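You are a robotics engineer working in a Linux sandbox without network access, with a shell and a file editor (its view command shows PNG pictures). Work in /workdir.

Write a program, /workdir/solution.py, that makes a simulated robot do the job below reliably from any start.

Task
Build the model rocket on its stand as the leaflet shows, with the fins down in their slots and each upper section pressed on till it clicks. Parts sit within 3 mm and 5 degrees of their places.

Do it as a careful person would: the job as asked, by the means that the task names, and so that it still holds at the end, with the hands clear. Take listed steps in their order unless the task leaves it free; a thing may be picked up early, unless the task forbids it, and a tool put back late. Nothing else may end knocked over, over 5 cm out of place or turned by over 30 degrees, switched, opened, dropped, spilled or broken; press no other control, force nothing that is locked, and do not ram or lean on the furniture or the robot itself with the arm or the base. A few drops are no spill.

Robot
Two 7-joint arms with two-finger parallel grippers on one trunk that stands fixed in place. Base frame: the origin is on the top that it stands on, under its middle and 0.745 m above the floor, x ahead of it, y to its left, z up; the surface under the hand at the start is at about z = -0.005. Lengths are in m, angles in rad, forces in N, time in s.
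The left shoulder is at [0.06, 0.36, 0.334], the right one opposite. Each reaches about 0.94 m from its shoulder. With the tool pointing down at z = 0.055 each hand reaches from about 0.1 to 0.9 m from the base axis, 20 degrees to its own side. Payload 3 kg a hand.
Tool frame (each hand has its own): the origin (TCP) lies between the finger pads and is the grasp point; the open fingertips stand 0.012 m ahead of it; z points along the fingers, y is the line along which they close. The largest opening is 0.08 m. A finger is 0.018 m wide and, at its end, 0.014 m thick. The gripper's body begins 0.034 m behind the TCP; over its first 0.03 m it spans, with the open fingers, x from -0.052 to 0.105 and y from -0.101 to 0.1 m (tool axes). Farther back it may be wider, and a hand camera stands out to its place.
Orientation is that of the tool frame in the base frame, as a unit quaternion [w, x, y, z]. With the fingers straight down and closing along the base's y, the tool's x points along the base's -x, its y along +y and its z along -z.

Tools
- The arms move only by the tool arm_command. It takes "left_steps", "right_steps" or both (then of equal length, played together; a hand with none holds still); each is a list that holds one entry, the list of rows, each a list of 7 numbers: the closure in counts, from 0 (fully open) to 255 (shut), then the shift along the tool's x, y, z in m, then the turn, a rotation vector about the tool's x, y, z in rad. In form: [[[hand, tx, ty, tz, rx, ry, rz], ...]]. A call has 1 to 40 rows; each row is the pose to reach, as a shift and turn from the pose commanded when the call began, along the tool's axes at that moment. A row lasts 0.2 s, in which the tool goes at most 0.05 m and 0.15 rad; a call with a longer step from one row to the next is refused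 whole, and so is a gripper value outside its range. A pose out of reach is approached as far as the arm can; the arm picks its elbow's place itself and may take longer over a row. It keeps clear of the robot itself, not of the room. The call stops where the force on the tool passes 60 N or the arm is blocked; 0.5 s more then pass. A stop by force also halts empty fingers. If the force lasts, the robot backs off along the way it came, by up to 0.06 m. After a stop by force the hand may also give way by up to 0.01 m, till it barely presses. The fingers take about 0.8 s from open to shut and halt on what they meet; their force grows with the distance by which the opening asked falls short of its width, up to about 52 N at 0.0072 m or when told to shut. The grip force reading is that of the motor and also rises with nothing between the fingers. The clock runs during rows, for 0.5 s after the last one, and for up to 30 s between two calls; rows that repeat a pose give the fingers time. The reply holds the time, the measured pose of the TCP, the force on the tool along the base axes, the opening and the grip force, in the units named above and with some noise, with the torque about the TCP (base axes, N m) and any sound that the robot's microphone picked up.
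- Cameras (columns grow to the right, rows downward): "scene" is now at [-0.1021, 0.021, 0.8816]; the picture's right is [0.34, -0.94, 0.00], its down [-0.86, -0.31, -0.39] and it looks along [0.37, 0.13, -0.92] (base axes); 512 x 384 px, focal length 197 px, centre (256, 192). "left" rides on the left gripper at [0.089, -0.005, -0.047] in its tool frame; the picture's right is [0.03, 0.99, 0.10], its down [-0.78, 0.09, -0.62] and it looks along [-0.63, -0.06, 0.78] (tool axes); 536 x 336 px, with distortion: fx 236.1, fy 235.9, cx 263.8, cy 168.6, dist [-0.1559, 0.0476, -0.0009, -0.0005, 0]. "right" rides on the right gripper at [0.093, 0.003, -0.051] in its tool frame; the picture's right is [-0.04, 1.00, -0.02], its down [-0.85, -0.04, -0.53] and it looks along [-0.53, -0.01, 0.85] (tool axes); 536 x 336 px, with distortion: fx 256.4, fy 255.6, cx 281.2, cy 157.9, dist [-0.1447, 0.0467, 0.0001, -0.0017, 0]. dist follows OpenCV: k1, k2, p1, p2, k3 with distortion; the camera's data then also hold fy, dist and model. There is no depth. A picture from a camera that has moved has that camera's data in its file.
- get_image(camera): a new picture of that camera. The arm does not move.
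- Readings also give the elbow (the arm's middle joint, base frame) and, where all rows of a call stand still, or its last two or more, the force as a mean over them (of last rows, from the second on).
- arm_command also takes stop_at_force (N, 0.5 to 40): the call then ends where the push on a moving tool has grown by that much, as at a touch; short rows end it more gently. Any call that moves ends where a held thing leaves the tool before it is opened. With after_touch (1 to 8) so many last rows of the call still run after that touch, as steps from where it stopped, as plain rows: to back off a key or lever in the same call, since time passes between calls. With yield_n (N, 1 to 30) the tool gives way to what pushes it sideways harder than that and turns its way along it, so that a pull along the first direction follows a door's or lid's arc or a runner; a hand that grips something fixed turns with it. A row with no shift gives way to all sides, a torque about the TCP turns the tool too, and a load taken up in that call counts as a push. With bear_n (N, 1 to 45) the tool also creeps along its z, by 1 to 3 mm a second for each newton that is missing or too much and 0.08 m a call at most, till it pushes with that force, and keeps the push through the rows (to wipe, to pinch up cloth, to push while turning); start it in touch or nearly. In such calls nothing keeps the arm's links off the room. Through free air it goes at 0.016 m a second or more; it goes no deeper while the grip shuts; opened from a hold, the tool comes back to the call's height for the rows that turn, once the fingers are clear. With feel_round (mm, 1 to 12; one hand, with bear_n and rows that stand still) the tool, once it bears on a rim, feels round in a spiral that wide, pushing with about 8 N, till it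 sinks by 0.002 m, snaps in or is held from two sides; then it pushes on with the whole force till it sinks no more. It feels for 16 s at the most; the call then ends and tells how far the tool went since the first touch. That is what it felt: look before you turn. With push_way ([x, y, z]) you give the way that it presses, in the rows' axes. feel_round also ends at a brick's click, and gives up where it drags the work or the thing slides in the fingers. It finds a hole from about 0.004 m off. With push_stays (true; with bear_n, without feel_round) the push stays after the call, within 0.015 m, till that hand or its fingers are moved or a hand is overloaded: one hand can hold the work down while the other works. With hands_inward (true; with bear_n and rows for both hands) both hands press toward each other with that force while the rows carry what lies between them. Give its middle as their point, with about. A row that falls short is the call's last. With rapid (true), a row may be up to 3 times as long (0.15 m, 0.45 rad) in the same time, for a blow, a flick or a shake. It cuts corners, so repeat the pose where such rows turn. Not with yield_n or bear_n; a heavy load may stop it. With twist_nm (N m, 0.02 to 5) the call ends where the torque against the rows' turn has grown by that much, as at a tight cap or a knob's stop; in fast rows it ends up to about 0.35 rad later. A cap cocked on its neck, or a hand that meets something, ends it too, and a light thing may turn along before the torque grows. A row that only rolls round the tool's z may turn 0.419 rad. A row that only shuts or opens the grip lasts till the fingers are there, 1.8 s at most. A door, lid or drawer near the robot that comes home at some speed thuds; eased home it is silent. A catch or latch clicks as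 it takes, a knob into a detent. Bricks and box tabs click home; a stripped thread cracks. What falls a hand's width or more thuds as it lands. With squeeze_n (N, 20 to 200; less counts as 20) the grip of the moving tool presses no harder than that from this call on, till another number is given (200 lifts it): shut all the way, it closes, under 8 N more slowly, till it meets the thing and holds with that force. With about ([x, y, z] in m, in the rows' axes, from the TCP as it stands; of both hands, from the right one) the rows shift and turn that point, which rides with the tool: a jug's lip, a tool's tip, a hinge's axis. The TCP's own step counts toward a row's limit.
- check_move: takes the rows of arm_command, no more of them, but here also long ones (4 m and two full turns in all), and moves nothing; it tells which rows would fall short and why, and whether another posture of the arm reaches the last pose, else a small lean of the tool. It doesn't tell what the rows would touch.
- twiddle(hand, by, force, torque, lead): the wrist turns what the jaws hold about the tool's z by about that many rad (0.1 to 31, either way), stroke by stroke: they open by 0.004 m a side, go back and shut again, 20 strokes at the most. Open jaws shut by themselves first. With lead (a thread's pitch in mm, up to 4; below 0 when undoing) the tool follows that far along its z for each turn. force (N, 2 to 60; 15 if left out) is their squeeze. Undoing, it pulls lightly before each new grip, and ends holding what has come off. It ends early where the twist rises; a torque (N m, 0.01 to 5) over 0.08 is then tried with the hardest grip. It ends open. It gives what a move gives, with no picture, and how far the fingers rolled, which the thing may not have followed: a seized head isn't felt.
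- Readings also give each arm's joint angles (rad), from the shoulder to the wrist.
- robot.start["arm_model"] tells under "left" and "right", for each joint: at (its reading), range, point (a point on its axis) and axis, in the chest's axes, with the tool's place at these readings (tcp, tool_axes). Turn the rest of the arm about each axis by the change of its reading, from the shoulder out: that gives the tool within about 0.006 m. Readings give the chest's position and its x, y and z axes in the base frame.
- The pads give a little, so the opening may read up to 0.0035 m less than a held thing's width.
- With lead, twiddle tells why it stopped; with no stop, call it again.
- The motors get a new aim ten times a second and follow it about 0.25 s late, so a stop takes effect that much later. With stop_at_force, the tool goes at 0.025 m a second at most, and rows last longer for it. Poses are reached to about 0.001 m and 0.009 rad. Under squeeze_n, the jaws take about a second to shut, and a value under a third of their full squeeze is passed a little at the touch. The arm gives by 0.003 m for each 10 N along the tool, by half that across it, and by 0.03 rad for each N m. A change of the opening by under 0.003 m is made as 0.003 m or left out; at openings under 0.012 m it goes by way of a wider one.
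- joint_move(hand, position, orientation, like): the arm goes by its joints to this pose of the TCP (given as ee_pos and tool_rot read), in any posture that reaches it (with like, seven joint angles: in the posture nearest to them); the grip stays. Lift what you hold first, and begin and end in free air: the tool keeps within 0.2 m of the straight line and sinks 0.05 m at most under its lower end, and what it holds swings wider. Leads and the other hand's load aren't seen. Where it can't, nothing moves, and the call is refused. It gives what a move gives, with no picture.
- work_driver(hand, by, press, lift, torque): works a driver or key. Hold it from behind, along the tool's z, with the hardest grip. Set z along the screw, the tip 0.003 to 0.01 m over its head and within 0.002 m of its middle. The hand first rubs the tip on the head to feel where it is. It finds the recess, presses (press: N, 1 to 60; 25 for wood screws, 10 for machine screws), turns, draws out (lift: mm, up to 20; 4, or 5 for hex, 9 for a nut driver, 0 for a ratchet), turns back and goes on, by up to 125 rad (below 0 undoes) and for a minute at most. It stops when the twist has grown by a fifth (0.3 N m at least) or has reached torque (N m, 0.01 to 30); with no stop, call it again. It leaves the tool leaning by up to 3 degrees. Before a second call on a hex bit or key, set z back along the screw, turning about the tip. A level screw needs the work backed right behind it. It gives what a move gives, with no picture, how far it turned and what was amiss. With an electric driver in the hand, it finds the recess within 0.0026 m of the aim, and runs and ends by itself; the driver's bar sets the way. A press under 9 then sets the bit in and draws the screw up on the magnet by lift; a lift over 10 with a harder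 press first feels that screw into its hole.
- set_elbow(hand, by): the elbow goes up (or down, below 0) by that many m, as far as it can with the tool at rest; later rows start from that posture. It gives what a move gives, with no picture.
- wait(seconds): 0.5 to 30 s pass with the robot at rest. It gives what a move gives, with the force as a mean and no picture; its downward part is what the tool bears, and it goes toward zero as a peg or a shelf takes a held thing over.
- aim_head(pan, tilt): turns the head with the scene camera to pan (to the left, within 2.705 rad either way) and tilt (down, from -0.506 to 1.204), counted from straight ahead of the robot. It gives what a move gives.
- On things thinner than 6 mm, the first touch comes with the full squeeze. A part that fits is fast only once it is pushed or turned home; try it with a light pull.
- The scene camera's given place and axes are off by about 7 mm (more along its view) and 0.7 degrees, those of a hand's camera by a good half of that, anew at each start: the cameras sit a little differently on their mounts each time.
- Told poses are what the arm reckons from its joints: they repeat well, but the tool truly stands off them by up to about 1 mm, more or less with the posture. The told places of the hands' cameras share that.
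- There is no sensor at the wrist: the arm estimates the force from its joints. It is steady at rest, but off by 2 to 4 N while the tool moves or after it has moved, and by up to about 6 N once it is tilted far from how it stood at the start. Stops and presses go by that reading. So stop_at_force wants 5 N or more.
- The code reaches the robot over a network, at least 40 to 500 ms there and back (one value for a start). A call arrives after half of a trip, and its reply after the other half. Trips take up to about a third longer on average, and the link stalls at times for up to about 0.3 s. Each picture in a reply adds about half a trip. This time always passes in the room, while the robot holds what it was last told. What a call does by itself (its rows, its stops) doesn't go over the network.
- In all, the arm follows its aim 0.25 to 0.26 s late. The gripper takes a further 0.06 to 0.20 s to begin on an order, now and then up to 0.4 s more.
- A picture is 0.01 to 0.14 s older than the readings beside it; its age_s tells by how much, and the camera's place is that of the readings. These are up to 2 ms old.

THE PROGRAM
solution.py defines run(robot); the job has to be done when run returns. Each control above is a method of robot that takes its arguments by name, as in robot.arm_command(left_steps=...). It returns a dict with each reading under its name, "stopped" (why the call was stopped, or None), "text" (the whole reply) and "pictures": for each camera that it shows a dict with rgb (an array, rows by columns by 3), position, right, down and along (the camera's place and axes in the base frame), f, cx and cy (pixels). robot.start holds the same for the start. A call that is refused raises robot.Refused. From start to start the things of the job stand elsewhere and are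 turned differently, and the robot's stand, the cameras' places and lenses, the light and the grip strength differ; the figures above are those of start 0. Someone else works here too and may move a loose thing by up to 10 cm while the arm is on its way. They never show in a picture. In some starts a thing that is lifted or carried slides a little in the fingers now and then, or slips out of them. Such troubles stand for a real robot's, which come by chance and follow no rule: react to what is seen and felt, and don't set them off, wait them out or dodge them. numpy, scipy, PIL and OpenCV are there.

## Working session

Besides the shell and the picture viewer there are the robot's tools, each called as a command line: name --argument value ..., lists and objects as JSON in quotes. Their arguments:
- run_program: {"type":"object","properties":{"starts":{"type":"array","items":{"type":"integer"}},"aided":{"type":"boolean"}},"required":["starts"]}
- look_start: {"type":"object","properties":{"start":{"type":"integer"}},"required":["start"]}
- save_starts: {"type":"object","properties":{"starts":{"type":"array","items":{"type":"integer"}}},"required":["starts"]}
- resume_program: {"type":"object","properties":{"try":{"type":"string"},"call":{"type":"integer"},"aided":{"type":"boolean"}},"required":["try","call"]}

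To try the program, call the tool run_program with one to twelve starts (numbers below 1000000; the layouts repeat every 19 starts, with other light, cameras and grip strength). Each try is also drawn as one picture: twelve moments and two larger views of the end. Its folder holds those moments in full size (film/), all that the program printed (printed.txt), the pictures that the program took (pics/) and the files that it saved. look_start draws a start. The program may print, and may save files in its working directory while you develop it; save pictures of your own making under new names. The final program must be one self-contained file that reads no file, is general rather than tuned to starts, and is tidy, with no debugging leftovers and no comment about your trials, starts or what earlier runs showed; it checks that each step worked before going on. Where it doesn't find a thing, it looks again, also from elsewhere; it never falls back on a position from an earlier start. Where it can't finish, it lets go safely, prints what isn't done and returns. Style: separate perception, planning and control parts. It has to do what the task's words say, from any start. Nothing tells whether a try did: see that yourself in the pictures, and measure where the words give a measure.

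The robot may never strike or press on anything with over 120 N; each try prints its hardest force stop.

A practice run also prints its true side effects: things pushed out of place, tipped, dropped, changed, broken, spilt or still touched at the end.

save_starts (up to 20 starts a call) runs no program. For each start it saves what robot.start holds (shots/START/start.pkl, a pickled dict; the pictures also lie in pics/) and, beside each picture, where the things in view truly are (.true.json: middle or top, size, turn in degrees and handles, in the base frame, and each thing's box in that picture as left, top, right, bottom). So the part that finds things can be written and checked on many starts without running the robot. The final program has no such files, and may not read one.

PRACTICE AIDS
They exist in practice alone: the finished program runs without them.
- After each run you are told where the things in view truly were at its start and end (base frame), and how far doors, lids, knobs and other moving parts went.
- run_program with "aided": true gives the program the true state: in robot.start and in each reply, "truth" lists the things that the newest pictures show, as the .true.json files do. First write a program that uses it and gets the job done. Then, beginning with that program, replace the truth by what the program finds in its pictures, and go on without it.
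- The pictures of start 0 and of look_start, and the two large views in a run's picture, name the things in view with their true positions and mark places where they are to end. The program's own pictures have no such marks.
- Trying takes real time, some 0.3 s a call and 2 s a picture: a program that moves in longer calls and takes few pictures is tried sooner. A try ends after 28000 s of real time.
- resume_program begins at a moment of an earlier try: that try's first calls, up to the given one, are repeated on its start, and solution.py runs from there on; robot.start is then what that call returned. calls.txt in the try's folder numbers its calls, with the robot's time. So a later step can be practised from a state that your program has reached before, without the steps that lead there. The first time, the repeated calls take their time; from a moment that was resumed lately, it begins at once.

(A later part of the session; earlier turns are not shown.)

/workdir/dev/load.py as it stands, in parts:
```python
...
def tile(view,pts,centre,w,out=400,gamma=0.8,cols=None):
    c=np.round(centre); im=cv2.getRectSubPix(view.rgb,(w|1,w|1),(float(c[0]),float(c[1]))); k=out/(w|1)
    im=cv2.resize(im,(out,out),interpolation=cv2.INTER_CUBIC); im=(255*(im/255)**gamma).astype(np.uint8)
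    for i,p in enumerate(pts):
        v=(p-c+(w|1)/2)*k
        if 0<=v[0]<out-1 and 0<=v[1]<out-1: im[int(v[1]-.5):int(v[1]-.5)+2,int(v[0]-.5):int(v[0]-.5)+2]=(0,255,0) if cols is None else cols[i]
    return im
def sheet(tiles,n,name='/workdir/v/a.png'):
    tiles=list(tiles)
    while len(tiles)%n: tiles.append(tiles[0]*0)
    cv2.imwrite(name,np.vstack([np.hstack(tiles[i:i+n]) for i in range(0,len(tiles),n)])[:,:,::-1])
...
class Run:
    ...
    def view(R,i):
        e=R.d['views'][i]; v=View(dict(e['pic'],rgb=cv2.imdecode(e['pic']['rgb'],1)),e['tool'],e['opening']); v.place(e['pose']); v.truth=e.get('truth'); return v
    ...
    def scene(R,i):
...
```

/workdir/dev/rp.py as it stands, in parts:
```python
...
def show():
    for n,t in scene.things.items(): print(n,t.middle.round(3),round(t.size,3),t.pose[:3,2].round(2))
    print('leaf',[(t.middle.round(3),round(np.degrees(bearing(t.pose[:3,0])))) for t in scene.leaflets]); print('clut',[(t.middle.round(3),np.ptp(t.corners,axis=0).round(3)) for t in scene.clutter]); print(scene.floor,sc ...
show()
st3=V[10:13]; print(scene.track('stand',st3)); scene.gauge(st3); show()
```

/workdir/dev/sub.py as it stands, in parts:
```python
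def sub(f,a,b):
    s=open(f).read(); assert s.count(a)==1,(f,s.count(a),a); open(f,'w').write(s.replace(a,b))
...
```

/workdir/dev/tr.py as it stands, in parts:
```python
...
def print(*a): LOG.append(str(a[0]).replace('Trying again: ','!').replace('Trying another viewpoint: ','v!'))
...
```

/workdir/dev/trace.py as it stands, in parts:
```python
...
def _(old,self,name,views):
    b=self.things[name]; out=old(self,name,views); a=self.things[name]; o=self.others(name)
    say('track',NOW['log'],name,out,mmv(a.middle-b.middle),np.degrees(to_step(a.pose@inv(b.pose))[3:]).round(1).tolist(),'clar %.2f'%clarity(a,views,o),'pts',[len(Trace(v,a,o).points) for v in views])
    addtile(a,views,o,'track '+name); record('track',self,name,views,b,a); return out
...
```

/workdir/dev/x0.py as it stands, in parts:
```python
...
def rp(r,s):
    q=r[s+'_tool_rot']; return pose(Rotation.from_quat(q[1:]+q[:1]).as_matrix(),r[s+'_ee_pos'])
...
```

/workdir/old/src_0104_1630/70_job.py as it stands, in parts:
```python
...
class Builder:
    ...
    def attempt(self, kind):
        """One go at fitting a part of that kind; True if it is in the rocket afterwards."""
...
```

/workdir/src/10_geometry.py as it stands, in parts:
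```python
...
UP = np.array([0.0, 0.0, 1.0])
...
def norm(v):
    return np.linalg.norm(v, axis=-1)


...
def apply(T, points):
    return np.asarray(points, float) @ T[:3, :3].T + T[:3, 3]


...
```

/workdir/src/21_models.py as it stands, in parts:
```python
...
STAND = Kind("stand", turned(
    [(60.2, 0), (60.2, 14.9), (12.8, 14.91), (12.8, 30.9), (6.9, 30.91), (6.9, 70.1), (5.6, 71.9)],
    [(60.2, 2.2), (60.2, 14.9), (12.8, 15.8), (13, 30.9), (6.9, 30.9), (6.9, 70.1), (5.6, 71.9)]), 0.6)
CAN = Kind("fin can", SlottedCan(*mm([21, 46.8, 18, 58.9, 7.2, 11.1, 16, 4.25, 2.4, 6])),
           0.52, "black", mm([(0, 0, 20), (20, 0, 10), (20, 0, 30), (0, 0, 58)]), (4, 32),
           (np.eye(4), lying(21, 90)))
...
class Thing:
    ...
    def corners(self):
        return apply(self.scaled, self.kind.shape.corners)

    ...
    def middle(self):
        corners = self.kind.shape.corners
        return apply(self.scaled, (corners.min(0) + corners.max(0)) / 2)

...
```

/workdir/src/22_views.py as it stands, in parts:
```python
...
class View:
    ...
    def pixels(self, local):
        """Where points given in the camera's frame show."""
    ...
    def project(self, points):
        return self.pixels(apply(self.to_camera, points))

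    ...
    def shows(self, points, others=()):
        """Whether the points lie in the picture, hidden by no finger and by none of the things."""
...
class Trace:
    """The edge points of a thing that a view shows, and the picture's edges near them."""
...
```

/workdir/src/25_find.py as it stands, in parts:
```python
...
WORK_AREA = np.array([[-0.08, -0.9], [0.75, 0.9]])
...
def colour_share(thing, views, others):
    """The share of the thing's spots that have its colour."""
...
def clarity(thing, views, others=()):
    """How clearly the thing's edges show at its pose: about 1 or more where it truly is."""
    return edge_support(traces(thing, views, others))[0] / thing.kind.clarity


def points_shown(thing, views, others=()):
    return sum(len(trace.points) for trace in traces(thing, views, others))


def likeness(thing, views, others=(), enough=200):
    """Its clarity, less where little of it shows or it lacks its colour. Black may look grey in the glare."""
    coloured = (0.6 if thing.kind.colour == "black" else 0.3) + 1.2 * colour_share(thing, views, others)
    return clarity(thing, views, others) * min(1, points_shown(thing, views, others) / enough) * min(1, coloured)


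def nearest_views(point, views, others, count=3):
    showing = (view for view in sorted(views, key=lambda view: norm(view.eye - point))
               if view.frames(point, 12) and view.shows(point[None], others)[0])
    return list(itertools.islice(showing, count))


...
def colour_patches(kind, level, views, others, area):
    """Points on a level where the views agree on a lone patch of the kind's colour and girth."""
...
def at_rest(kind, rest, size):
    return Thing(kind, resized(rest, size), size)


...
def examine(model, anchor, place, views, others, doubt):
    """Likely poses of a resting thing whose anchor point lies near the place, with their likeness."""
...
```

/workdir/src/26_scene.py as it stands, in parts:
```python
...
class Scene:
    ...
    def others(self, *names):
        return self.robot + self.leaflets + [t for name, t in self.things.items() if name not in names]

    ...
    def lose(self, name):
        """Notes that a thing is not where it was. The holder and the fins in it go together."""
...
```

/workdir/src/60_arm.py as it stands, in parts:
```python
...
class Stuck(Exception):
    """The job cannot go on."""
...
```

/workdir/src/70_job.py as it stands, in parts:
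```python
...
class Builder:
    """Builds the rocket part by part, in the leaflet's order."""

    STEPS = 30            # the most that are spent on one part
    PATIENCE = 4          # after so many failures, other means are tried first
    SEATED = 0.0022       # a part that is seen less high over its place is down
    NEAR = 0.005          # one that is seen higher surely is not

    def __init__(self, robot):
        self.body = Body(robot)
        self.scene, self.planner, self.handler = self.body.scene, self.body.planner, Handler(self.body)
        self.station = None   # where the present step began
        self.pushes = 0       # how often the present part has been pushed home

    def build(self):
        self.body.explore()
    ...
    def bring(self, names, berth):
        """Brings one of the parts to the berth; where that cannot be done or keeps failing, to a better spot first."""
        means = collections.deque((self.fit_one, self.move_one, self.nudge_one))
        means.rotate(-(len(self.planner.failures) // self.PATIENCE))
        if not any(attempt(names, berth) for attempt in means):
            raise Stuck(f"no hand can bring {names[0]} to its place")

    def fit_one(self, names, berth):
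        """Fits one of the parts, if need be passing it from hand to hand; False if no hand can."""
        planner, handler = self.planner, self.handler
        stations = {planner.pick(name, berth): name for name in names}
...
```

```bash
cd /workdir && cat src/25_find.py; sed -n 1,126p src/24_fit.py | grep -n "^def \|^class " 
```

```text
# ======================================================================================
# PERCEPTION: finding things on the table
# ======================================================================================

WORK_AREA = np.array([[-0.08, -0.9], [0.75, 0.9]])


def around(point, reach):
    return point[:2] + np.array([[-reach], [reach]])


def inside(area, points):
    return ((points[..., :2] > area[0]) & (points[..., :2] < area[1])).all(-1)


def level_grid(area, level, step):
    """Points that cover the area on a level; x grows along the rows."""
    x, y = (np.arange(low, high, step) for low, high in np.transpose(area))
    return np.stack(np.meshgrid(x, y, [level]), -1)[:, :, 0]


def colour_votes(colour, points, views, others):
    """For each point, in how many views it has that colour and in how many it shows."""
    votes, looks = np.zeros((2, len(points)))
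    for view in views:
        shown = view.shows(points, others)
        votes += pick(view.colours[colour], view.project(points)) * shown
        looks += shown
    return votes, looks


def colour_share(thing, views, others):
    """The share of the thing's spots that have its colour."""
    kind, sums = thing.kind, np.zeros(2)
    if kind.colour is None:
        return 1.0
    for view in views:
        facing = turn("z", bearing(thing.local(view.eye)) * isinstance(kind.shape, Turned))
        sums += np.sum(colour_votes(kind.colour, apply(thing.scaled @ facing, kind.spots), [view], others), 1)
    return sums[0] / max(sums[1], 1)


def clarity(thing, views, others=()):
    """How clearly the thing's edges show at its pose: about 1 or more where it truly is."""
    return edge_support(traces(thing, views, others))[0] / thing.kind.clarity


def points_shown(thing, views, others=()):
    return sum(len(trace.points) for trace in traces(thing, views, others))


def likeness(thing, views, others=(), enough=200):
    """Its clarity, less where little of it shows or it lacks its colour. Black may look grey in the glare."""
    coloured = (0.6 if thing.kind.colour == "black" else 0.3) + 1.2 * colour_share(thing, views, others)
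    return clarity(thing, views, others) * min(1, points_shown(thing, views, others) / enough) * min(1, coloured)


def nearest_views(point, views, others, count=3):
    showing = (view for view in sorted(views, key=lambda view: norm(view.eye - point))
               if view.frames(point, 12) and view.shows(point[None], others)[0])
    return list(itertools.islice(showing, count))


def thin_out(points, merit, distance):
    """The best points that keep that distance from each other, best first."""
    kept = []
    for i in np.argsort(-merit):
        if not kept or norm(points[kept] - points[i]).min() > distance:
            kept.append(i)
    return points[kept]


def colour_patches(kind, level, views, others, area):
    """Points on a level where the views agree on a lone patch of the kind's colour and girth."""
    points, halo = [np.zeros((0, 3))], Turned.ring(0.05, 0, np.arange(16) * np.pi / 8)[0]
    for view in views:
        mask = view.colours[kind.colour]
        radius = cv2.distanceTransform(mask.astype(np.uint8), cv2.DIST_L2, 5)
        rows, columns = np.nonzero((radius > 0) & (radius == cv2.dilate(radius, np.ones((9, 9)))))
        if len(rows):
            peaks = view.on_level(np.c_[columns, rows], level)
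            girth = radius[rows, columns] * norm(peaks - view.eye) / view.focal[0] / MM
            peaks = peaks[(girth > kind.girth[0]) & (girth < kind.girth[1]) & inside(area, peaks)]
            lone = pick(np.maximum(mask, view.colours["any"]), view.project(peaks[:, None] + halo)).mean(1) < 0.5
            points.append(peaks[lone & view.shows(peaks, others)])
    points = np.vstack(points)
    votes, looks = colour_votes(kind.colour, points, views, others)
    agreed = votes > 0.4 * looks
    merit = votes / (looks + 1) - 0.3 * norm(points[:, :2] - np.mean(area, 0))
    return thin_out(points[agreed], merit[agreed], 0.022)


def plan_grain(grid, views):
    """The edge directions that the views show, on average, on a level grid."""
    framed = [view.frames(grid)[..., None] for view in views]
    grain = sum(grain_of(pick(view.tones, view.project(grid))) * seen for view, seen in zip(views, framed))
    return (grain / (sum(framed) + 1)).astype(np.float32)


def ring_centres(radius, level, views, area):
    """Points on a level round which the views show a ring of about that radius, the clearest first."""
    step = 0.002
    grid = level_grid(area, level, step)
    grain = plan_grain(grid, views)
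    y, x = np.mgrid[-36:37, -36:37] * step
    doubled, merit = 2 * np.arctan2(y, x), 0
    for scale in (0.95, 1.0, 1.05):
        ring = np.exp(-((np.hypot(x, y) - radius * scale) / step) ** 2)
        merit = np.maximum(merit, cv2.filter2D(grain[..., 0], -1, ring * np.cos(doubled) / ring.sum())
                           + cv2.filter2D(grain[..., 1], -1, ring * np.sin(doubled) / ring.sum()))
    peaks = (merit > 0.04) & (merit == cv2.dilate(merit, np.ones((15, 15))))
    return thin_out(grid[peaks], merit[peaks], 0.03)


def at_rest(kind, rest, size):
    return Thing(kind, resized(rest, size), size)


def spun(thing, views, others):
    """The thing as it is; the fin can, turned about its axis so that its slots are where the views show them."""
    turns = turn("z", np.arange(20 if thing.kind is CAN else 1) * THIRD / 20)
    return slide([thing.at(T) for T in thing.pose @ turns], views, np.zeros((1, 3)), others)


def examine(model, anchor, place, views, others, doubt):
    """Likely poses of a resting thing whose anchor point lies near the place, with their likeness."""
    guesses = [model.at(shift(place) @ T @ shift(-anchor) @ model.pose)
               for T in turn("z", np.arange(1 if model.stands_round else 30) * 0.21)]
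    near = nearest_views(place, views, others, 5)
    for first in range(0, len(guesses), 10):
        thing = slide(guesses[first:first + 10], near[:2], lattice([0.012, 0.012, 0], 0.003), others)
        if clarity(thing, near[:2], others) > 0.3:
            sized = [Thing(thing.kind, thing.pose, thing.size + change) for change in {-doubt[1], 0, doubt[1]}]
            thing = spun(slide(sized, near[:3], lattice([0.012, 0.012, 1.5 * doubt[0]], 0.0015), others), near, others)
            thing = fit(thing, near, [0.004, 0.004, doubt[0], 0, 0, 0.15, doubt[1]], others)
            yield likeness(thing, near, others), thing


def find(kind, size, floor, views, others, area=WORK_AREA, doubt=(0.001, 0.0)):
    """The thing of that kind that rests on the table within the area, or None.

    doubt tells how far the table's height and the thing's size may be off."""
    best, best_merit = None, 0.72
    for rest in kind.rests:
        model = at_rest(kind, rest, size)
        if kind.colour is None:
            radius, height = STAND.shape.side[1] * size
            anchor, places = UP * height, ring_centres(radius, floor + height, views, area)
        else:
            spot = kind.spots[0] * ([rest[2, 0], 0, 1] if isinstance(kind.shape, Turned) else 1)
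            anchor = apply(model.scaled, spot)
            places = colour_patches(kind, floor + anchor[2], views, others, area)
        for rank, place in enumerate(places[:50]):
            if rank >= 5 and best_merit > 0.85:
                break
            for merit, thing in examine(model, anchor, place, views, others, doubt):
                if merit > best_merit:
                    best, best_merit = thing, merit
        if best_merit > 0.85:
            area = around(best.middle, best.reach)
    return best


def colour_heaps(kind, floor, views, others, area):
    """Points over the table where all views show much of the kind's colour that no known thing accounts for."""
    points = (level_grid(area, floor, 0.005).reshape(-1, 1, 3) + np.outer(np.arange(1, 13) * 0.005, UP)).reshape(-1, 3)
    amounts = []
    for view in views:
        mask = view.colours[kind.colour].copy()
        for member in (member for thing in others for member in thing.members):
            if member.kind.colour == kind.colour and view.frames(member.middle, -40):
                mask[outline_mask(member, view)] *= 0.2
        amounts.append(pick(cv2.GaussianBlur(mask, (0, 0), 7), view.project(points)) * view.frames(points))
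    amount = np.mean(np.sqrt(amounts), 0) ** 2
    best = np.argsort(-amount)[:min(2000, np.sum(amount > 0.12))]
    best = best[sum(view.shows(points[best], others) for view in views) > 1]
    return thin_out(points[best], amount[best] - 0.5 * norm(points[best, :2] - area.mean(0)), 0.025)


def tumbled(kind, size, place, views, others):
    """Likely poses of a part that lies any way up with the middle of its coloured patch near the place."""
    heights = np.linspace(-1, 1, 300)
    turns = turn("z", np.arange(300) * 2.4) @ turn("y", np.arccos(heights))
    model = Thing(kind, shift(-kind.spots[0] * size * (1 if kind is FIN else UP)), size)
    if kind is FIN:
        turns = (turns[:, None] @ turn("z", np.arange(30) * 0.21)).reshape(-1, 4, 4)
        outline = place + 0.85 * model.corners[8:] @ np.swapaxes(turns[:, :3, :3], 1, 2)
        promise = np.max([sum(pick(view.colours[kind.colour], view.project(outline + offset)).sum(1) for view in views)
                          for offset in lattice([0.005] * 3, 0.005)], 0)
    else:
        promise = -np.minimum(abs(heights), 20 * (1 - abs(heights)))
    offsets = lattice([0.014] * 3, 0.0035) * (0.5 if kind is FIN else 1)
    guesses = [slide([model.at(shift(place) @ T @ model.pose)], views, offsets, others)
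               for T in turns[np.argsort(-promise)[:180]]]
    for guess in sorted(guesses, key=lambda guess: -likeness(guess, views, others))[:8]:
        for _ in range(2):
            guess = fit(spun(guess, views, others), views, [0.004] * 3 + [0.15] * 3 + [0], others)
        yield guess


def find_fallen(kind, size, floor, views, others, area):
    """A part within the area, where it may also lie on another thing or lean against it; or None."""
    def merit(part):
        free = np.any([view.shows(part.corners + UP * 0.004, others) for view in views], 0).mean()
        return min(1, free / 0.8) * (part.corners[:, 2].min() > floor - 0.004) * likeness(part, views, others)

    best = find(kind, size, floor, views, others, area)
    best_merit = max(0.78, merit(best) + 0.06 if best else 0)
    heaps = colour_heaps(kind, floor, views, others, area)[:5]
    for rank, place in enumerate(sorted(heaps, key=lambda heap: not best or norm(heap - best.middle) > best.reach)):
        if rank == 0 or best_merit < (1.2 if kind is FIN else 0.95):
            for part in tumbled(kind, size, place, views, others):
                if merit(part) > best_merit:
                    best, best_merit = part, merit(part)
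    return best if best_merit > 0.78 else None


def slot_in_holder(holder, slot, size, flipped=False):
    """The pose of a fin that stands in the middle of that slot (-1, 0 or 1) of the holder."""
    across = turn("z", -np.pi / 2 if flipped else np.pi / 2)
    return holder.place(50 * slot, 0, 8) @ across @ shift(-26.5 * MM * size, 0, 0)


def fin_in_holder(holder, size, views, others):
    """A fin that stands in a slot of the holder and is none of the other things, or None."""
    for slot in (-1, 0, 1):
        guesses = [Thing(FIN, slot_in_holder(holder, slot, size, flipped), size) for flipped in (False, True)]
        near = nearest_views(guesses[0].middle, views, others, 5)
        if near and all(norm(t.middle - guesses[0].middle) > 0.025 for t in others if t.kind is FIN):
            offsets = lattice([0.002, 0.014, 0], 0.001) @ holder.pose[:3, :3].T
            fin = fit(slide(guesses, near, offsets, others), near, [.002, .002, .001, 0, 0, .02, 0], others)
            if likeness(fin, near, others) > 0.65:
                return fin
    return None


def easel_guesses(floor, views):
    """Leaflets whose top, front and back edges lie on lines that the views show, the likeliest first."""
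    step, sizes, found = 0.004, np.arange(0.9, 1.11, 0.02), []
    area = WORK_AREA + [[0.2, -0.2], [0.3, 0.2]]
    low, *tops = (plan_grain(level_grid(area, floor + 0.265 * size, step), views) for size in (0, *sizes))
    square = level_grid(around(np.zeros(2), 1), 0, step)[..., :2].astype(np.float32)
    for yaw in np.radians(np.arange(0, 180, 1.2)):
        points = cv2.transform(square, (shift(*area.mean(0), 0) @ turn("z", yaw))[:2, [0, 1, 3]])
        pixels, across = ((points - area[0]) / step).astype(np.float32), -heading(2 * yaw)[None, :2]
        lines = [cv2.blur(cv2.remap(cv2.transform(grain, across), pixels, None, cv2.INTER_LINEAR), (97, 1)).clip(0, 0.4)
                 for grain in (low, *tops)]
        for (size, top), side in itertools.product(zip(sizes, lines[1:]), (1, -1)):
            merit = sum(np.roll(line, round(-side * y * size / step), 0)
                        for line, y in ((1.5 * top, 0.057), (lines[0], -0.096), (lines[0], 0.096)))
            for row in np.flatnonzero(merit.max(1) > 0.4):
                column = merit[row].argmax()
                found.append((*points[row, column], yaw + np.pi * (side < 0), size, merit[row, column]))
    found, scale = np.reshape(found, (-1, 5)), np.array([1, 1, 0.3, 0.7])
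    return [Thing(LEAFLET, shift(x, y, floor) @ turn("z", yaw), size)
            for x, y, yaw, size in thin_out(found[:, :4] * scale, found[:, 4], 0.06)[:60] / scale]


def easel_merit(leaflet, views, others):
    """How clearly a leaflet shows; its top, its foot and each of its ends all have to."""
    found, supports = traces(leaflet, views, others), []
    for piece in range(4):
        for trace in found:
            x, _, z = trace.points.T
            trace.stress = 1.0 * (np.select([x < -0.209, x > 0.209, z > 0.1], [0, 1, 2], 3) == piece)
        counts = [trace.stress.sum() for trace in found]
        supports.append(np.average([trace.support(np.zeros((1, 3)))[0] for trace in found] + [0.3], 0, counts + [10]))
    return 1 / np.mean(1 / np.maximum(supports, 0.01)) / LEAFLET.clarity


def find_leaflets(floor, views):
    """The leaflets on their easels. They are all of one size and do not stand in each other."""
    def fitted(guess):
        guess = Thing(LEAFLET, guess.pose, (kept or [guess])[0].size)
        near = nearest_views(guess.middle, views, (), 5) or views
        guess = slide([guess], near, lattice([0.12, 0.004, 0], 0.002) @ guess.pose[:3, :3].T, kept)
        leaflet = fit(guess, near, [0.01, 0.01, 0.002, 0, 0, 0.03, 0.005 if kept else 0.03], kept, reaches=(6, 4, 3))
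        return easel_merit(leaflet, near, kept), leaflet

    def apart(leaflet, gap):
        return all((abs(known.local(leaflet.middle)[:2]) > [gap, 0.2]).any() for known in kept)

    guesses, kept = easel_guesses(floor, views), []
    while True:
        found = [fitted(guess) for guess in guesses if apart(guess, 0.25)]
        found = [(merit, leaflet) for merit, leaflet in found if merit > 0.57 and apart(leaflet, 0.34)]
        if not found:
            return kept
        kept.append(max(found, key=lambda pair: pair[0])[1])


def find_clutter(floor, views, others):
    """Low boxes round all else that lies on the table and is coloured or black."""
    step, boxes = 0.006, []
    rows = level_grid(WORK_AREA, floor + 0.008, step)
    grid = rows.reshape(-1, 3)
    marks = sum(pick(np.maximum(view.colours["any"], view.colours["black"]), view.project(grid))
                * view.frames(grid) for view in views)
    taken = marks > 0.7 * np.maximum(sum(view.frames(grid) for view in views), 2)
    taken[taken] = colour_votes("any", grid[taken], views, others)[1] > 1
    for thing in others:
        taken &= norm((grid - thing.middle)[:, :2]) > min(thing.reach, 0.14) + 0.005
    mask = taken.reshape(rows.shape[:2]).astype(np.uint8)
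    for outline in cv2.findContours(mask, cv2.RETR_LIST, cv2.CHAIN_APPROX_SIMPLE)[0]:
        middle, sides, angle = cv2.minAreaRect(outline)
        if 1 < max(sides) < 0.16 / step:
            a, b = (np.array(sides) + 1) * step / 2
            kind = Kind("clutter", Blocks([box((-a, a), (-b, b), (0, 0.03))], 1.0, []))
            boxes.append(Thing(kind, shift(*(WORK_AREA[0] + np.array(middle) * step), floor)
                               @ turn("z", np.radians(angle))))
    return boxes


5:def traces(thing, views, others=(), most=1000):
11:def edge_support(found, offsets=np.zeros((1, 3))):
18:def slide(guesses, views, offsets, others=(), toll=0.03):
31:def fit(thing, views, spread, others=(), about=None, expected=None, reaches=(4, 3, 2, 2)):
60:def slots_matched(thing, views, others=()):
79:def outline_mask(thing, view):
88:class GripFit:
```

```bash
cd /workdir && grep -n "def trunk" -A22 src/21_models.py src/42_space.py | head -70; sed -n 80,176p src/22_views.py
```

```text
src/21_models.py:186:def trunk(shoulders):
src/21_models.py-187-    """The robot's mast and the feet of its arms, as things that hide the table."""
src/21_models.py-188-    foot = Kind("robot", Blocks([box((-.16, .1), (-.097, .097), (-.01, 0)),
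src/21_models.py-189-                                 box((-.13, .06), (-.06, .06), (0, .14)),
src/21_models.py-190-                                 box((-.05, .05), (-.05, .05), (0, .39))], 1.0, []))
src/21_models.py-191-    mast = Kind("robot", Blocks([prism([0.05 * heading(i * np.pi / 4)[:2] for i in range(8)], 2, -.01, .05),
src/21_models.py-192-                                 box((-.145, .065), (-.027, .027), (.05, .1)),
src/21_models.py-193-                                 prism([(-.03, .1), (.02, .1), (-.14, .85), (-.19, .85)], 1, -.02, .02)], 1.0, []))
src/21_models.py-194-    return [Thing(mast, np.eye(4))] + [Thing(foot, shift(x, y, 0)) for x, y, _ in shoulders]
src/21_models.py-195-
src/21_models.py-196-
--
src/42_space.py:102:def trunk_solids(shoulders):
src/42_space.py-103-    """The camera mast and the feet of the arms, with the room that the robot keeps from them."""
src/42_space.py-104-    solids = [Solid(shift(0, 0, .015), (0, 0, .035), .052, .002),
src/42_space.py-105-              Solid(shift(-.04, 0, .075), (.105, .027, .025)),
src/42_space.py-106-              Solid(frame((-.16, 0, .75), (1, 0, 0), (-.085, 0, .475)), (.005, 0, .42), .02),
src/42_space.py-107-              Solid(shift(-.13, 0, .92), (.06, .08, .06), 0, .02)]
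src/42_space.py-108-    for x, y, _ in shoulders:
src/42_space.py-109-        solids += [Solid(shift(x - .045, y, .02), (.06, .035, .02), .05, .026),
src/42_space.py-110-                   Solid(shift(x - .02, y, .07), (.02, 0, .075), .06, .031),
src/42_space.py-111-                   Solid(shift(x, y, .22), (0, 0, .08), 0, .104),
src/42_space.py-112-                   Solid(shift(x - .03, y, -.004), (.13, .097, .005))]
src/42_space.py-113-    return solids
src/42_space.py-114-
src/42_space.py-115-
src/42_space.py-116-class Space:
src/42_space.py-117-    """Clearances of one arm, with the given balls for its hand and load, from all that stands still.
src/42_space.py-118-
src/42_space.py-119-    The yard is the part of the table where the kit lies; elsewhere the hand keeps high.
src/42_space.py-120-    The tool also keeps behind the planes of the fence."""
src/42_space.py-121-
src/42_space.py-122-    RANGE = 0.04        # larger clearances are all the same
src/42_space.py-123-    LINK_ROOM = 0.015   # the links need that much more than the hand: the elbow may stray
src/42_space.py-124-    CRUISE = 0.34       # a height of the tool above all that stands on the table
        return self.pixels(apply(self.to_camera, points))

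    def frames(self, points, border=3):
        """Whether the points lie inside the picture."""
        local = apply(self.to_camera, points)
        pixels = self.pixels(local)
        ahead = local[..., 2] > 0.6 * norm(local[..., :2])
        return ahead & (pixels > border).all(-1) & (pixels < self.size - 1 - border).all(-1)

    def shows(self, points, others=()):
        """Whether the points lie in the picture, hidden by no finger and by none of the things."""
        shown = self.frames(points)
        rays = unit(points - self.eye)
        for thing in self.screens + list(others):
            way = thing.middle - self.eye
            near = shown & (way @ way - (rays @ way) ** 2 < (thing.reach + 0.003) ** 2)
            if near.any():
                shown[near] = ~thing.kind.shape.hides(thing.local(points[near]), thing.local(self.eye), 2 * MM)
        return shown

    def local_rays(self, pixels):
        seen = ((np.asarray(pixels, float) - self.centre) / self.focal).reshape(-1, 1, 2)
        steps = (cv2.TERM_CRITERIA_COUNT, 30, 0)
        flat = cv2.undistortPointsIter(seen, np.eye(3), self.dist, None, None, steps)[:, 0]
        return unit(np.c_[flat, np.ones(len(flat))])

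    def on_level(self, pixels, z):
        """Where the rays through the pixels meet a level; far away if they do not."""
        rays = self.local_rays(pixels) @ self.pose[:3, :3].T
        return self.eye + rays * ((z - self.eye[2]) / np.minimum(rays[:, 2:], -1e-3))


class Trace:
    """The edge points of a thing that a view shows, and the picture's edges near them."""

    def __init__(self, view, thing, others=(), most=1000):
        self.view, shape, T = view, thing.kind.shape, thing.scaled
        eye = thing.local(view.eye)
        points, ways, shown = shape.edges(eye)
        shown &= np.arange(len(points)) % (len(points) // most + 1) == 0
        shown &= abs(np.sum(ways * unit(eye - points), 1)) < np.resize([0.995, 0.95, 0.97, 0.9], len(points))
        shown[shown] = view.shows(apply(T, points[shown]), others)
        shown[shown] = ~shape.hides(points[shown], eye, -0.15 * MM)
        self.points = points[shown]
        self.local = apply(view.to_camera @ T, self.points)
        self.pixels = view.pixels(self.local)
        way = unit(view.project(apply(T, self.points + 1e-4 * ways[shown])) - self.pixels)
        self.normals = way[:, ::-1] * [1, -1]
        self.stress = np.ones(len(way))   # how much each point counts toward the support

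    def spans(self):
        """How much upright and how much level edge each point stands for; points on one spot share it."""
        crowding = np.exp(-(cdist(self.pixels, self.pixels) / 2.5) ** 2).sum(1)
        return self.normals ** 2 / crowding[:, None]

    def support(self, offsets):
        """How well the picture's edges run along the points, for each shift in the base frame."""
        nx, ny = self.normals.T
        local = self.local + (offsets @ self.view.pose[:3, :3])[:, None]
        grain = pick(self.view.grain, self.view.pixels(local.astype(np.float32)))
        wanted = np.c_[nx * nx - ny * ny, 2 * nx * ny] * self.stress[:, None]
        return grain.reshape(len(offsets), -1) @ wanted.ravel() / max(self.stress.sum(), 1)

    def match(self, reach):
        """Takes the best edge within that many pixels across each point."""
        steps = np.arange(-reach - 1, reach + 1.01, 0.5)
        sideways = self.normals[:, None, None, ::-1] * [1, -1] * np.array([-1.2, 0, 1.2])[:, None]
        grid = self.pixels[:, None, None] + self.normals[:, None, None] * steps[:, None, None] + sideways
        profile = pick(self.view.tones, grid).mean(2)
        slope = norm(profile[:, 2:] - profile[:, :-2])
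        left, middle, right = slope[:, :-2], slope[:, 1:-1], slope[:, 2:]
        merit = ((middle >= left) & (middle > right)) * middle / (middle + 12)
        best = (merit * np.exp(-(steps[2:-2] / reach) ** 2)).argmax(1)
        rows = np.arange(len(best))
        a, b, c = left[rows, best], middle[rows, best], right[rows, best]
        offset = steps[2:-2][best] + np.clip(0.25 * (c - a) / np.maximum(2 * b - a - c, 1e-6), -.25, .25)
        self.found = self.pixels + self.normals * offset[:, None]
        self.weights = np.clip((b - 2) / 6, 0, 1) * (merit[rows, best] > 0)
        return self

    def misses(self, to_camera):
        """Distances in pixels from the matched edges, for a pose in the camera's frame."""
        return np.sum((self.view.pixels(apply(to_camera, self.points)) - self.found) * self.normals, 1)


def robust_solve(misses, weights, x, width, noise=1.0, rounds=4):
    """Minimises the misses, with little regard for those beyond width, plus |x| squared."""
    base, start = misses(x), x
    J = np.stack([(misses(x + step) - base) / 1e-3 for step in np.eye(len(x)) * 1e-3], 1)
    for _ in range(rounds):
        miss = base + J @ (x - start)
        w = weights / (1 + (miss / width) ** 2) ** 2 / noise ** 2
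        H = J.T @ (J * w[:, None]) + np.eye(len(x))
        x = x - np.linalg.solve(H, J.T @ (w * miss) + x)
    return x
```

```bash
cd /workdir && export OMP_NUM_THREADS=1 OPENBLAS_NUM_THREADS=1; cat > /tmp/a.py <<'EOF'
sys_argv=None
import sys; sys.argv=['x','032_start62','62']
exec(open('/workdir/dev/rp.py').read().replace("show()\nst3","\nst3").replace("; show()",""))
o=scene.others('fin can'); size,floor=.977,-.009
T=[]
for rest in CAN.rests:
    model=at_rest(CAN,rest,size); spot=CAN.spots[0]*[rest[2,0],0,1]; anchor=apply(model.scaled,spot)
    places=colour_patches(CAN,floor+anchor[2],views,o,WORK_AREA); print('rest',rest[:3,2].round(1),len(places))
    for rank,p in enumerate(places[:50]):
        for m,t in examine(model,anchor,p,views,o,(.001,0)):
            if m>.55 or norm(p[:2]-[.28,.206])<.03:
                near=nearest_views(p,views,o,5)
                print(rank,p.round(3),t.middle.round(3),'%.2f'%m,'clar %.2f'%clarity(t,near,o),points_shown(t,near,o),'col %.2f'%colour_share(t,near,o))
                if m>.7:
                    for v in near[:4]:
                        c=v.project(t.middle); T.append(tile(v,Trace(v,t,o).pixels[::2],c,70,300))
sheet(T[:16],4)
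EOF
python3 /tmp/a.py
```

```text
[('003', 'left'), ('007', 'right'), ('012', 'left'), ('016', 'left'), ('024', 'left'), ('028', 'left'), ('033', 'right'), ('041', 'right'), ('045', 'right'), ('049', 'right'), ('059', 'left'), ('062', 'left'), ('071', 'left')]
left [ 0.     0.    -0.004 -0.003 -0.004 -0.002]
right [-0.     0.003 -0.002  0.    -0.    -0.01 ]
True
rest [0. 0. 1.] 41
0 [0.288 0.196 0.011] [0.281 0.207 0.018] 0.91 clar 0.91 2693 col 0.90
1 [0.284 0.219 0.011] [0.281 0.207 0.018] 0.91 clar 0.91 2693 col 0.90
4 [0.013 0.056 0.011] [0.018 0.031 0.022] 0.91 clar 0.91 432 col 0.39
12 [0.056 0.031 0.011] [0.031 0.027 0.021] 0.61 clar 0.61 725 col 0.74
rest [1. 0. 0.] 43
0 [0.289 0.198 0.012] [0.28  0.215 0.01 ] 0.52 clar 0.52 2200 col 0.51
0 [0.289 0.198 0.012] [0.277 0.215 0.01 ] 0.39 clar 0.39 2026 col 0.58
0 [0.289 0.198 0.012] [0.285 0.211 0.01 ] 0.39 clar 0.39 2105 col 0.55
1 [0.294 0.22  0.012] [0.28  0.215 0.01 ] 0.53 clar 0.53 2224 col 0.52
1 [0.294 0.22  0.012] [0.288 0.211 0.009] 0.38 clar 0.38 2081 col 0.58
1 [0.294 0.22  0.012] [0.281 0.213 0.009] 0.52 clar 0.52 2380 col 0.67
2 [0.5   0.09  0.012] [0.521 0.083 0.013] 0.62 clar 0.62 281 col 0.99
3 [0.555 0.112 0.012] [0.531 0.091 0.01 ] 0.72 clar 0.72 401 col 0.93
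5 [ 0.611 -0.39   0.012] [ 0.591 -0.38   0.01 ] 0.58 clar 0.58 682 col 1.00
5 [ 0.611 -0.39   0.012] [ 0.608 -0.388  0.01 ] 0.63 clar 0.63 503 col 1.00
6 [0.267 0.211 0.012] [0.281 0.215 0.01 ] 0.52 clar 0.52 2227 col 0.54
6 [0.267 0.211 0.012] [0.28  0.213 0.009] 0.52 clar 0.52 2215 col 0.60
6 [0.267 0.211 0.012] [0.276 0.213 0.009] 0.34 clar 0.34 2496 col 0.47
9 [0.575 0.125 0.012] [0.589 0.122 0.01 ] 0.62 clar 0.62 858 col 0.48
20 [-0.014 -0.26   0.012] [-0.048 -0.261  0.013] 0.64 clar 0.64 371 col 1.00
21 [-0.034  0.263  0.012] [-0.052  0.26   0.013] 0.66 clar 0.66 374 col 1.00
23 [-0.042 -0.265  0.012] [-0.049 -0.261  0.012] 0.64 clar 0.64 369 col 1.00
24 [-0.057  0.265  0.012] [-0.066  0.282  0.01 ] 0.79 clar 0.79 200 col 0.67
24 [-0.057  0.265  0.012] [-0.057  0.262  0.012] 0.64 clar 0.64 377 col 1.00
38 [ 0.527 -0.713  0.012] [ 0.525 -0.71   0.01 ] 0.63 clar 0.63 391 col 0.67
41 [ 0.679 -0.767  0.012] [ 0.665 -0.759  0.01 ] 0.59 clar 1.06 186 col 0.00
42 [0.103 0.438 0.012] [0.086 0.439 0.01 ] 0.67 clar 0.67 503 col 0.57
```

View /workdir/v/a.png

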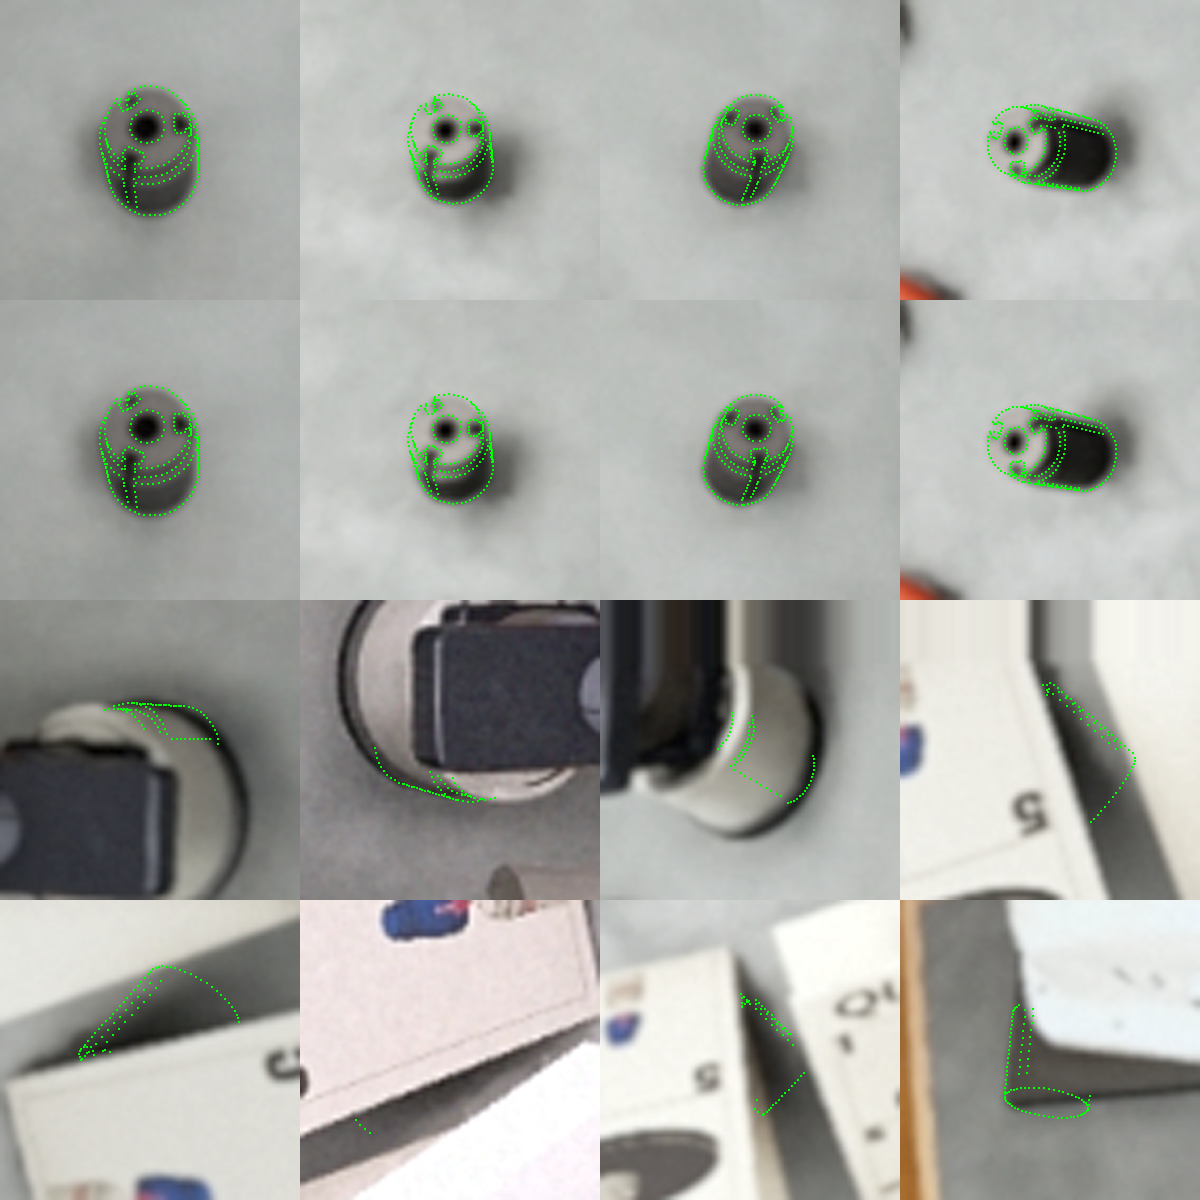

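```bash
cd /workdir && cp -r src old/src_033 && cat dev/tb.py dev/sub.py dev/two.sh; ls runs/*/log.pkl | wc -l; sed -n 1,126p src/24_fit.py
```

```text
# margins of the first survey: best true and best false candidate of each kind
exec(open('/workdir/dev/load.py').read())
TN={'rocket stand':STAND,'fin can':CAN,'body tube':TUBE,'payload bay':BAY,'nose cone':CONE,'fin holder':HOLDER,'rocket fin':FIN}
def cases():
    for f in SETS:
        def g(f=f):
            st,V,T,cal=dataset(f,('raised','survey')); return V,[(t.kind,t.middle) for t in T],cal['z']
        yield f.split('/')[-2],g
    for name in sorted(os.listdir('/workdir/runs')):
        if name[:3]>='018' and os.path.exists(f'/workdir/runs/{name}/log.pkl'):
            def g(name=name):
                R=Run(name); V=R.views(0); L=[t for v in V for t in v.truth or [] if t['name'] in TN]
                if not L:
                    S=R.scene([i for i,e in enumerate(R.log) if e['what']=='gauge'][0]); return V,[(t.kind,t.middle) for t in S.things.values()],S.floor
                return V,[(TN[t['name']],np.array(t['centre'])) for t in L],[t['foot_top_z'][0] for t in L if t['name']=='rocket stand'][0]
            yield name,g
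_ex=examine; SEEN=[]
def examine(*a):
    for m,t in _ex(*a): SEEN.append((m,t)); yield m,t
if __name__=='__main__':
  C=list(cases())
  C=C[int(sys.argv[1])::2] if len(sys.argv[1])==1 else [c for c in C if c[0] in sys.argv[1:]]
  for name,g in C:
    V,T,z=g(); SEEN.clear(); t=time.time(); S=Scene([(.06,.36,0),(.06,-.36,0)]); S.leaflets=find_leaflets(S.floor,V); S.survey(V,KIT)
    def ok(t): return any(k is t.kind and norm(c-t.middle)<.015 for k,c in T)
    out=[]
    for k in (HOLDER,STAND,TUBE,CONE,BAY,CAN):
        out.append('%s %.2f/%.2f'%(k.name[-4:],max([m for m,t in SEEN if t.kind is k and ok(t)]+[0]),max([m for m,t in SEEN if t.kind is k and not ok(t) and not any(kk is k and norm(c-t.middle)<.06 for kk,c in T)]+[0])))
    print('%-12s %2.0fs dz %4.1f'%(name,time.time()-t,(S.floor-z)*1000),' '.join(out),'MISS' *(len(S.things)<9),[n for n in KIT if n not in S.things or not ok(S.things[n])],flush=True)
def sub(f,a,b):
    s=open(f).read(); assert s.count(a)==1,(f,s.count(a),a); open(f,'w').write(s.replace(a,b))
def cut(f,a,b,new):
    s=open(f).read(); i=s.index(a); j=s.index(b,i+1) if b else len(s); open(f,'w').write(s[:i]+new+s[j:])
#!/bin/bash
export OMP_NUM_THREADS=1 OPENBLAS_NUM_THREADS=1; s=$1; shift
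python $s 0 "$@" > /tmp/b0 2>&1 & python $s 1 "$@" > /tmp/b1 2>&1; wait; cat /tmp/b0 /tmp/b1 | sort | uniq -c | cut -c5-260
64
# ======================================================================================
# PERCEPTION: fitting a thing to pictures
# ======================================================================================

def traces(thing, views, others=(), most=1000):
    """The thing's traces in those views that show enough of it past the other things."""
    found = [Trace(view, thing, others, most) for view in views]
    return [trace for trace in found if len(trace.points) >= 15]


def edge_support(found, offsets=np.zeros((1, 3))):
    """How well the traces lie on edges, from 0 to 1, for each shift of the thing."""
    if not found:
        return np.zeros(len(offsets))
    return np.average([trace.support(offsets) for trace in found], 0, [len(t.points) for t in found])


def slide(guesses, views, offsets, others=(), toll=0.03):
    """The guess, shifted by one of the offsets, whose edges the views bear out best.

    The longest shift is taken only where it gains more support than the toll."""
    best, best_merit = guesses[0], -np.inf
    for guess in guesses:
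        merit = edge_support(traces(guess, views, others, 200), offsets)
        merit = merit - toll * norm(offsets) / max(norm(offsets).max(), MM)
        if merit.max() > best_merit:
            best, best_merit = guess.at(shift(offsets[merit.argmax()]) @ guess.pose), merit.max()
    return best


def fit(thing, views, spread, others=(), about=None, expected=None, reaches=(4, 3, 2, 2)):
    """Draws the thing onto the edges near it.

    spread tells how far it may be off the expected pose: three shifts and three turns in the
    frame about (by default, the base's axes at its middle), and its size."""
    about = shift(thing.middle) if about is None else about
    expected = thing.pose if expected is None else expected
    spread = np.maximum(spread, 1e-6)
    view_spread = 0.25 * MM * min(1.0, np.ptp([view.eye for view in views], axis=0).max() / 0.2 + 0.1)

    def moved(x):
        step = x[:7] * spread
        return Thing(thing.kind, about @ from_step(step) @ inv(about) @ expected, thing.size + step[6])

    def misses(x):
        T, slips = moved(x).scaled, x[7:].reshape(-1, 3) * view_spread
        return np.concatenate([t.misses(t.view.to_camera @ shift(slips[views.index(t.view)]) @ T)
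                               for t in found])

    x = np.zeros(7 + 3 * len(views))
    x[:6] = to_step(inv(about) @ thing.pose @ inv(expected) @ about) / spread[:6]
    for reach in reaches:
        found = [trace.match(reach) for trace in traces(moved(x), views, others)]
        if found:
            weights = np.concatenate([t.weights * min(1, 0.15 / t.local[:, 2].mean()) for t in found])
            x = robust_solve(misses, weights, x, 0.4 * reach)
    return moved(x)


def slots_matched(thing, views, others=()):
    """The thing, turned about its axis so that the fin can's slots lie on the dark spots of its top, if they show."""
    can = next((member for member in thing.members[::-1] if member.kind is not FIN), thing)
    if can.kind is not CAN:
        return thing
    angles = np.arange(72) * np.pi / 36
    ring = apply(can.scaled, Turned.ring(13.6 * MM, CAN.shape.height, angles)[0])
    wave, spread = 0j, 1e-9
    for view in views:
        shown = view.shows(ring, others)
        if shown.mean() > 0.45 and unit(view.eye - ring[0]) @ can.pose[:3, 2] > 0.4:
            light = np.log(pick(view.tones, view.project(ring[shown]))[:, 0] + 10)
            dark = np.maximum(np.median(light) - light, 0)
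            wave += np.mean((dark - dark.mean()) * np.exp(3j * angles[shown]))
            spread += dark.std()
    angle = np.angle(wave) / 3
    return thing.at(thing.pose @ turn("z", angle)) if abs(wave) > 0.3 * spread and abs(angle) > 0.12 else thing


def outline_mask(thing, view):
    """The pixels that the thing covers."""
    shape, mask = thing.kind.shape, np.zeros(view.rgb.shape[:2], np.uint8)
    for faces in shape.prisms:
        corners = view.project(apply(thing.scaled, np.vstack(faces)))
        cv2.fillConvexPoly(mask, cv2.convexHull((corners * 8).astype(np.int32)), 1, shift=3)
    return mask > 0


class GripFit:
    """Finds how a part lies between the pads, from the hand's own view and its former pose in the tool frame."""

    def __init__(self, part, view, others):
        self.view, self.others, self.former = view, others, part.at(view.tool @ part.pose)
        self.shares = np.maximum(Trace(view, self.former, others).spans().sum(0), 3)
        self.area = max(outline_mask(self.former, view).sum(), 1)

    def edge_merit(self, part, offsets):
        """Support less the unlikeliness of the slide. The few edges across the picture count as much as the rest."""
        trace, tool = Trace(self.view, part, self.others), self.view.tool
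        trace.stress = trace.spans() @ (50 / self.shares)
        slip = to_step(inv(tool) @ part.pose @ inv(self.former.pose) @ tool)
        surprise = (norm(offsets @ tool[:3, :3] + slip[:3]) / 0.005) ** 2 + (slip[4] / 0.09) ** 2
        return (trace.support(offsets) - 0.2) * min(trace.stress.sum() / 100, 1.2) - 0.012 * surprise

    def merit(self, part):
        merit = self.edge_merit(part, np.zeros((1, 3)))[0]
        if part.kind in (FIN, BAY, CONE):
            merit += np.sum(self.view.colours[part.kind.colour][outline_mask(part, self.view)] - 0.5) / self.area
        return merit

    def fitted(self, guess, shifts, tilt):
        return fit(guess, [self.view], [shifts, 0.0002, shifts, 0.003, tilt, 0.003, 0], self.others,
                   self.view.tool, self.former.pose, (3, 3, 2, 2))

    def solve(self):
        """The part in the tool frame, and whether it has slid."""
        tool, former = self.view.tool, self.former
        offsets = lattice([0.014, 0, 0.014], 0.001) @ tool[:3, :3].T
        guesses = [former.at(T @ former.pose) for T in tool @ turn("y", np.arange(-12, 13) * 0.04) @ inv(tool)]
        guesses = [part.at(shift(offsets[self.edge_merit(part, offsets).argmax()]) @ part.pose) for part in guesses]
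        far = max((self.fitted(part, 0.004, 0.1) for part in sorted(guesses, key=self.merit)[-4:]), key=self.merit)
        near = self.fitted(former, 0.0007, 0.01)
        apart = cv2.erode(np.uint8(outline_mask(far, self.view) ^ outline_mask(near, self.view)), np.ones((3, 3)))
        slid = self.merit(far) > self.merit(near) + 0.09 and apart.sum() > 15
        return former.at(inv(tool) @ (far if slid else near).pose), slid
```

```bash
cd /workdir && python3 - <<'EOF'
exec(open('dev/sub.py').read())
f='src/25_find.py'
sub(f,'''def nearest_views(point, views, others, count=3):''','''def credit(thing, views, others):
    """Its likeness, less where much of it would lie within or behind other things."""
    free = np.any([view.shows(thing.corners + UP * 0.004, others) for view in views], 0).mean()
    return min(1, free / 0.8) * likeness(thing, views, others)


def nearest_views(point, views, others, count=3):''')
sub(f,"yield likeness(thing, near, others), thing","yield credit(thing, near, others), thing")
sub(f,'''        free = np.any([view.shows(part.corners + UP * 0.004, others) for view in views], 0).mean()
        return min(1, free / 0.8) * (part.corners[:, 2].min() > floor - 0.004) * likeness(part, views, others)
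''','''        return (part.corners[:, 2].min() > floor - 0.004) * credit(part, views, others)
''')
f='src/70_job.py'
sub(f,'''        if not any(attempt(names, berth) for attempt in means):
            raise Stuck(f"no hand can bring {names[0]} to its place")
''','''        if not any(attempt(names, berth) for attempt in means):
            if self.dead_ends >= self.SECOND_LOOKS:
                raise Stuck(f"no hand can bring {names[0]} to its place")
            self.scene.lose((names[0], STAND.name)[self.dead_ends % 2])
            self.dead_ends += 1
''')
sub(f,'''    SEATED = 0.0022 ''','''    SECOND_LOOKS = 3      # how often part or stand is looked for anew where no means seems to be left
    SEATED = 0.0022 ''')
sub(f,'''        self.pushes = 0       # how often the present part has been pushed home
''','''        self.pushes = 0       # how often the present part has been pushed home
        self.dead_ends = 0    # how often no means was found for it
''')
sub(f,'''            self.pushes = 0
''','''            self.pushes = self.dead_ends = 0
''')
EOF
sed -i "s/if name\[:3\]>='018'/if name[:3]>='023'/" dev/tb.py; dev/two.sh dev/tb.py
```

```text
Still running in the background as job /tmp/bash_jobs.1000/2c875e34188b (pid 8186).
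```

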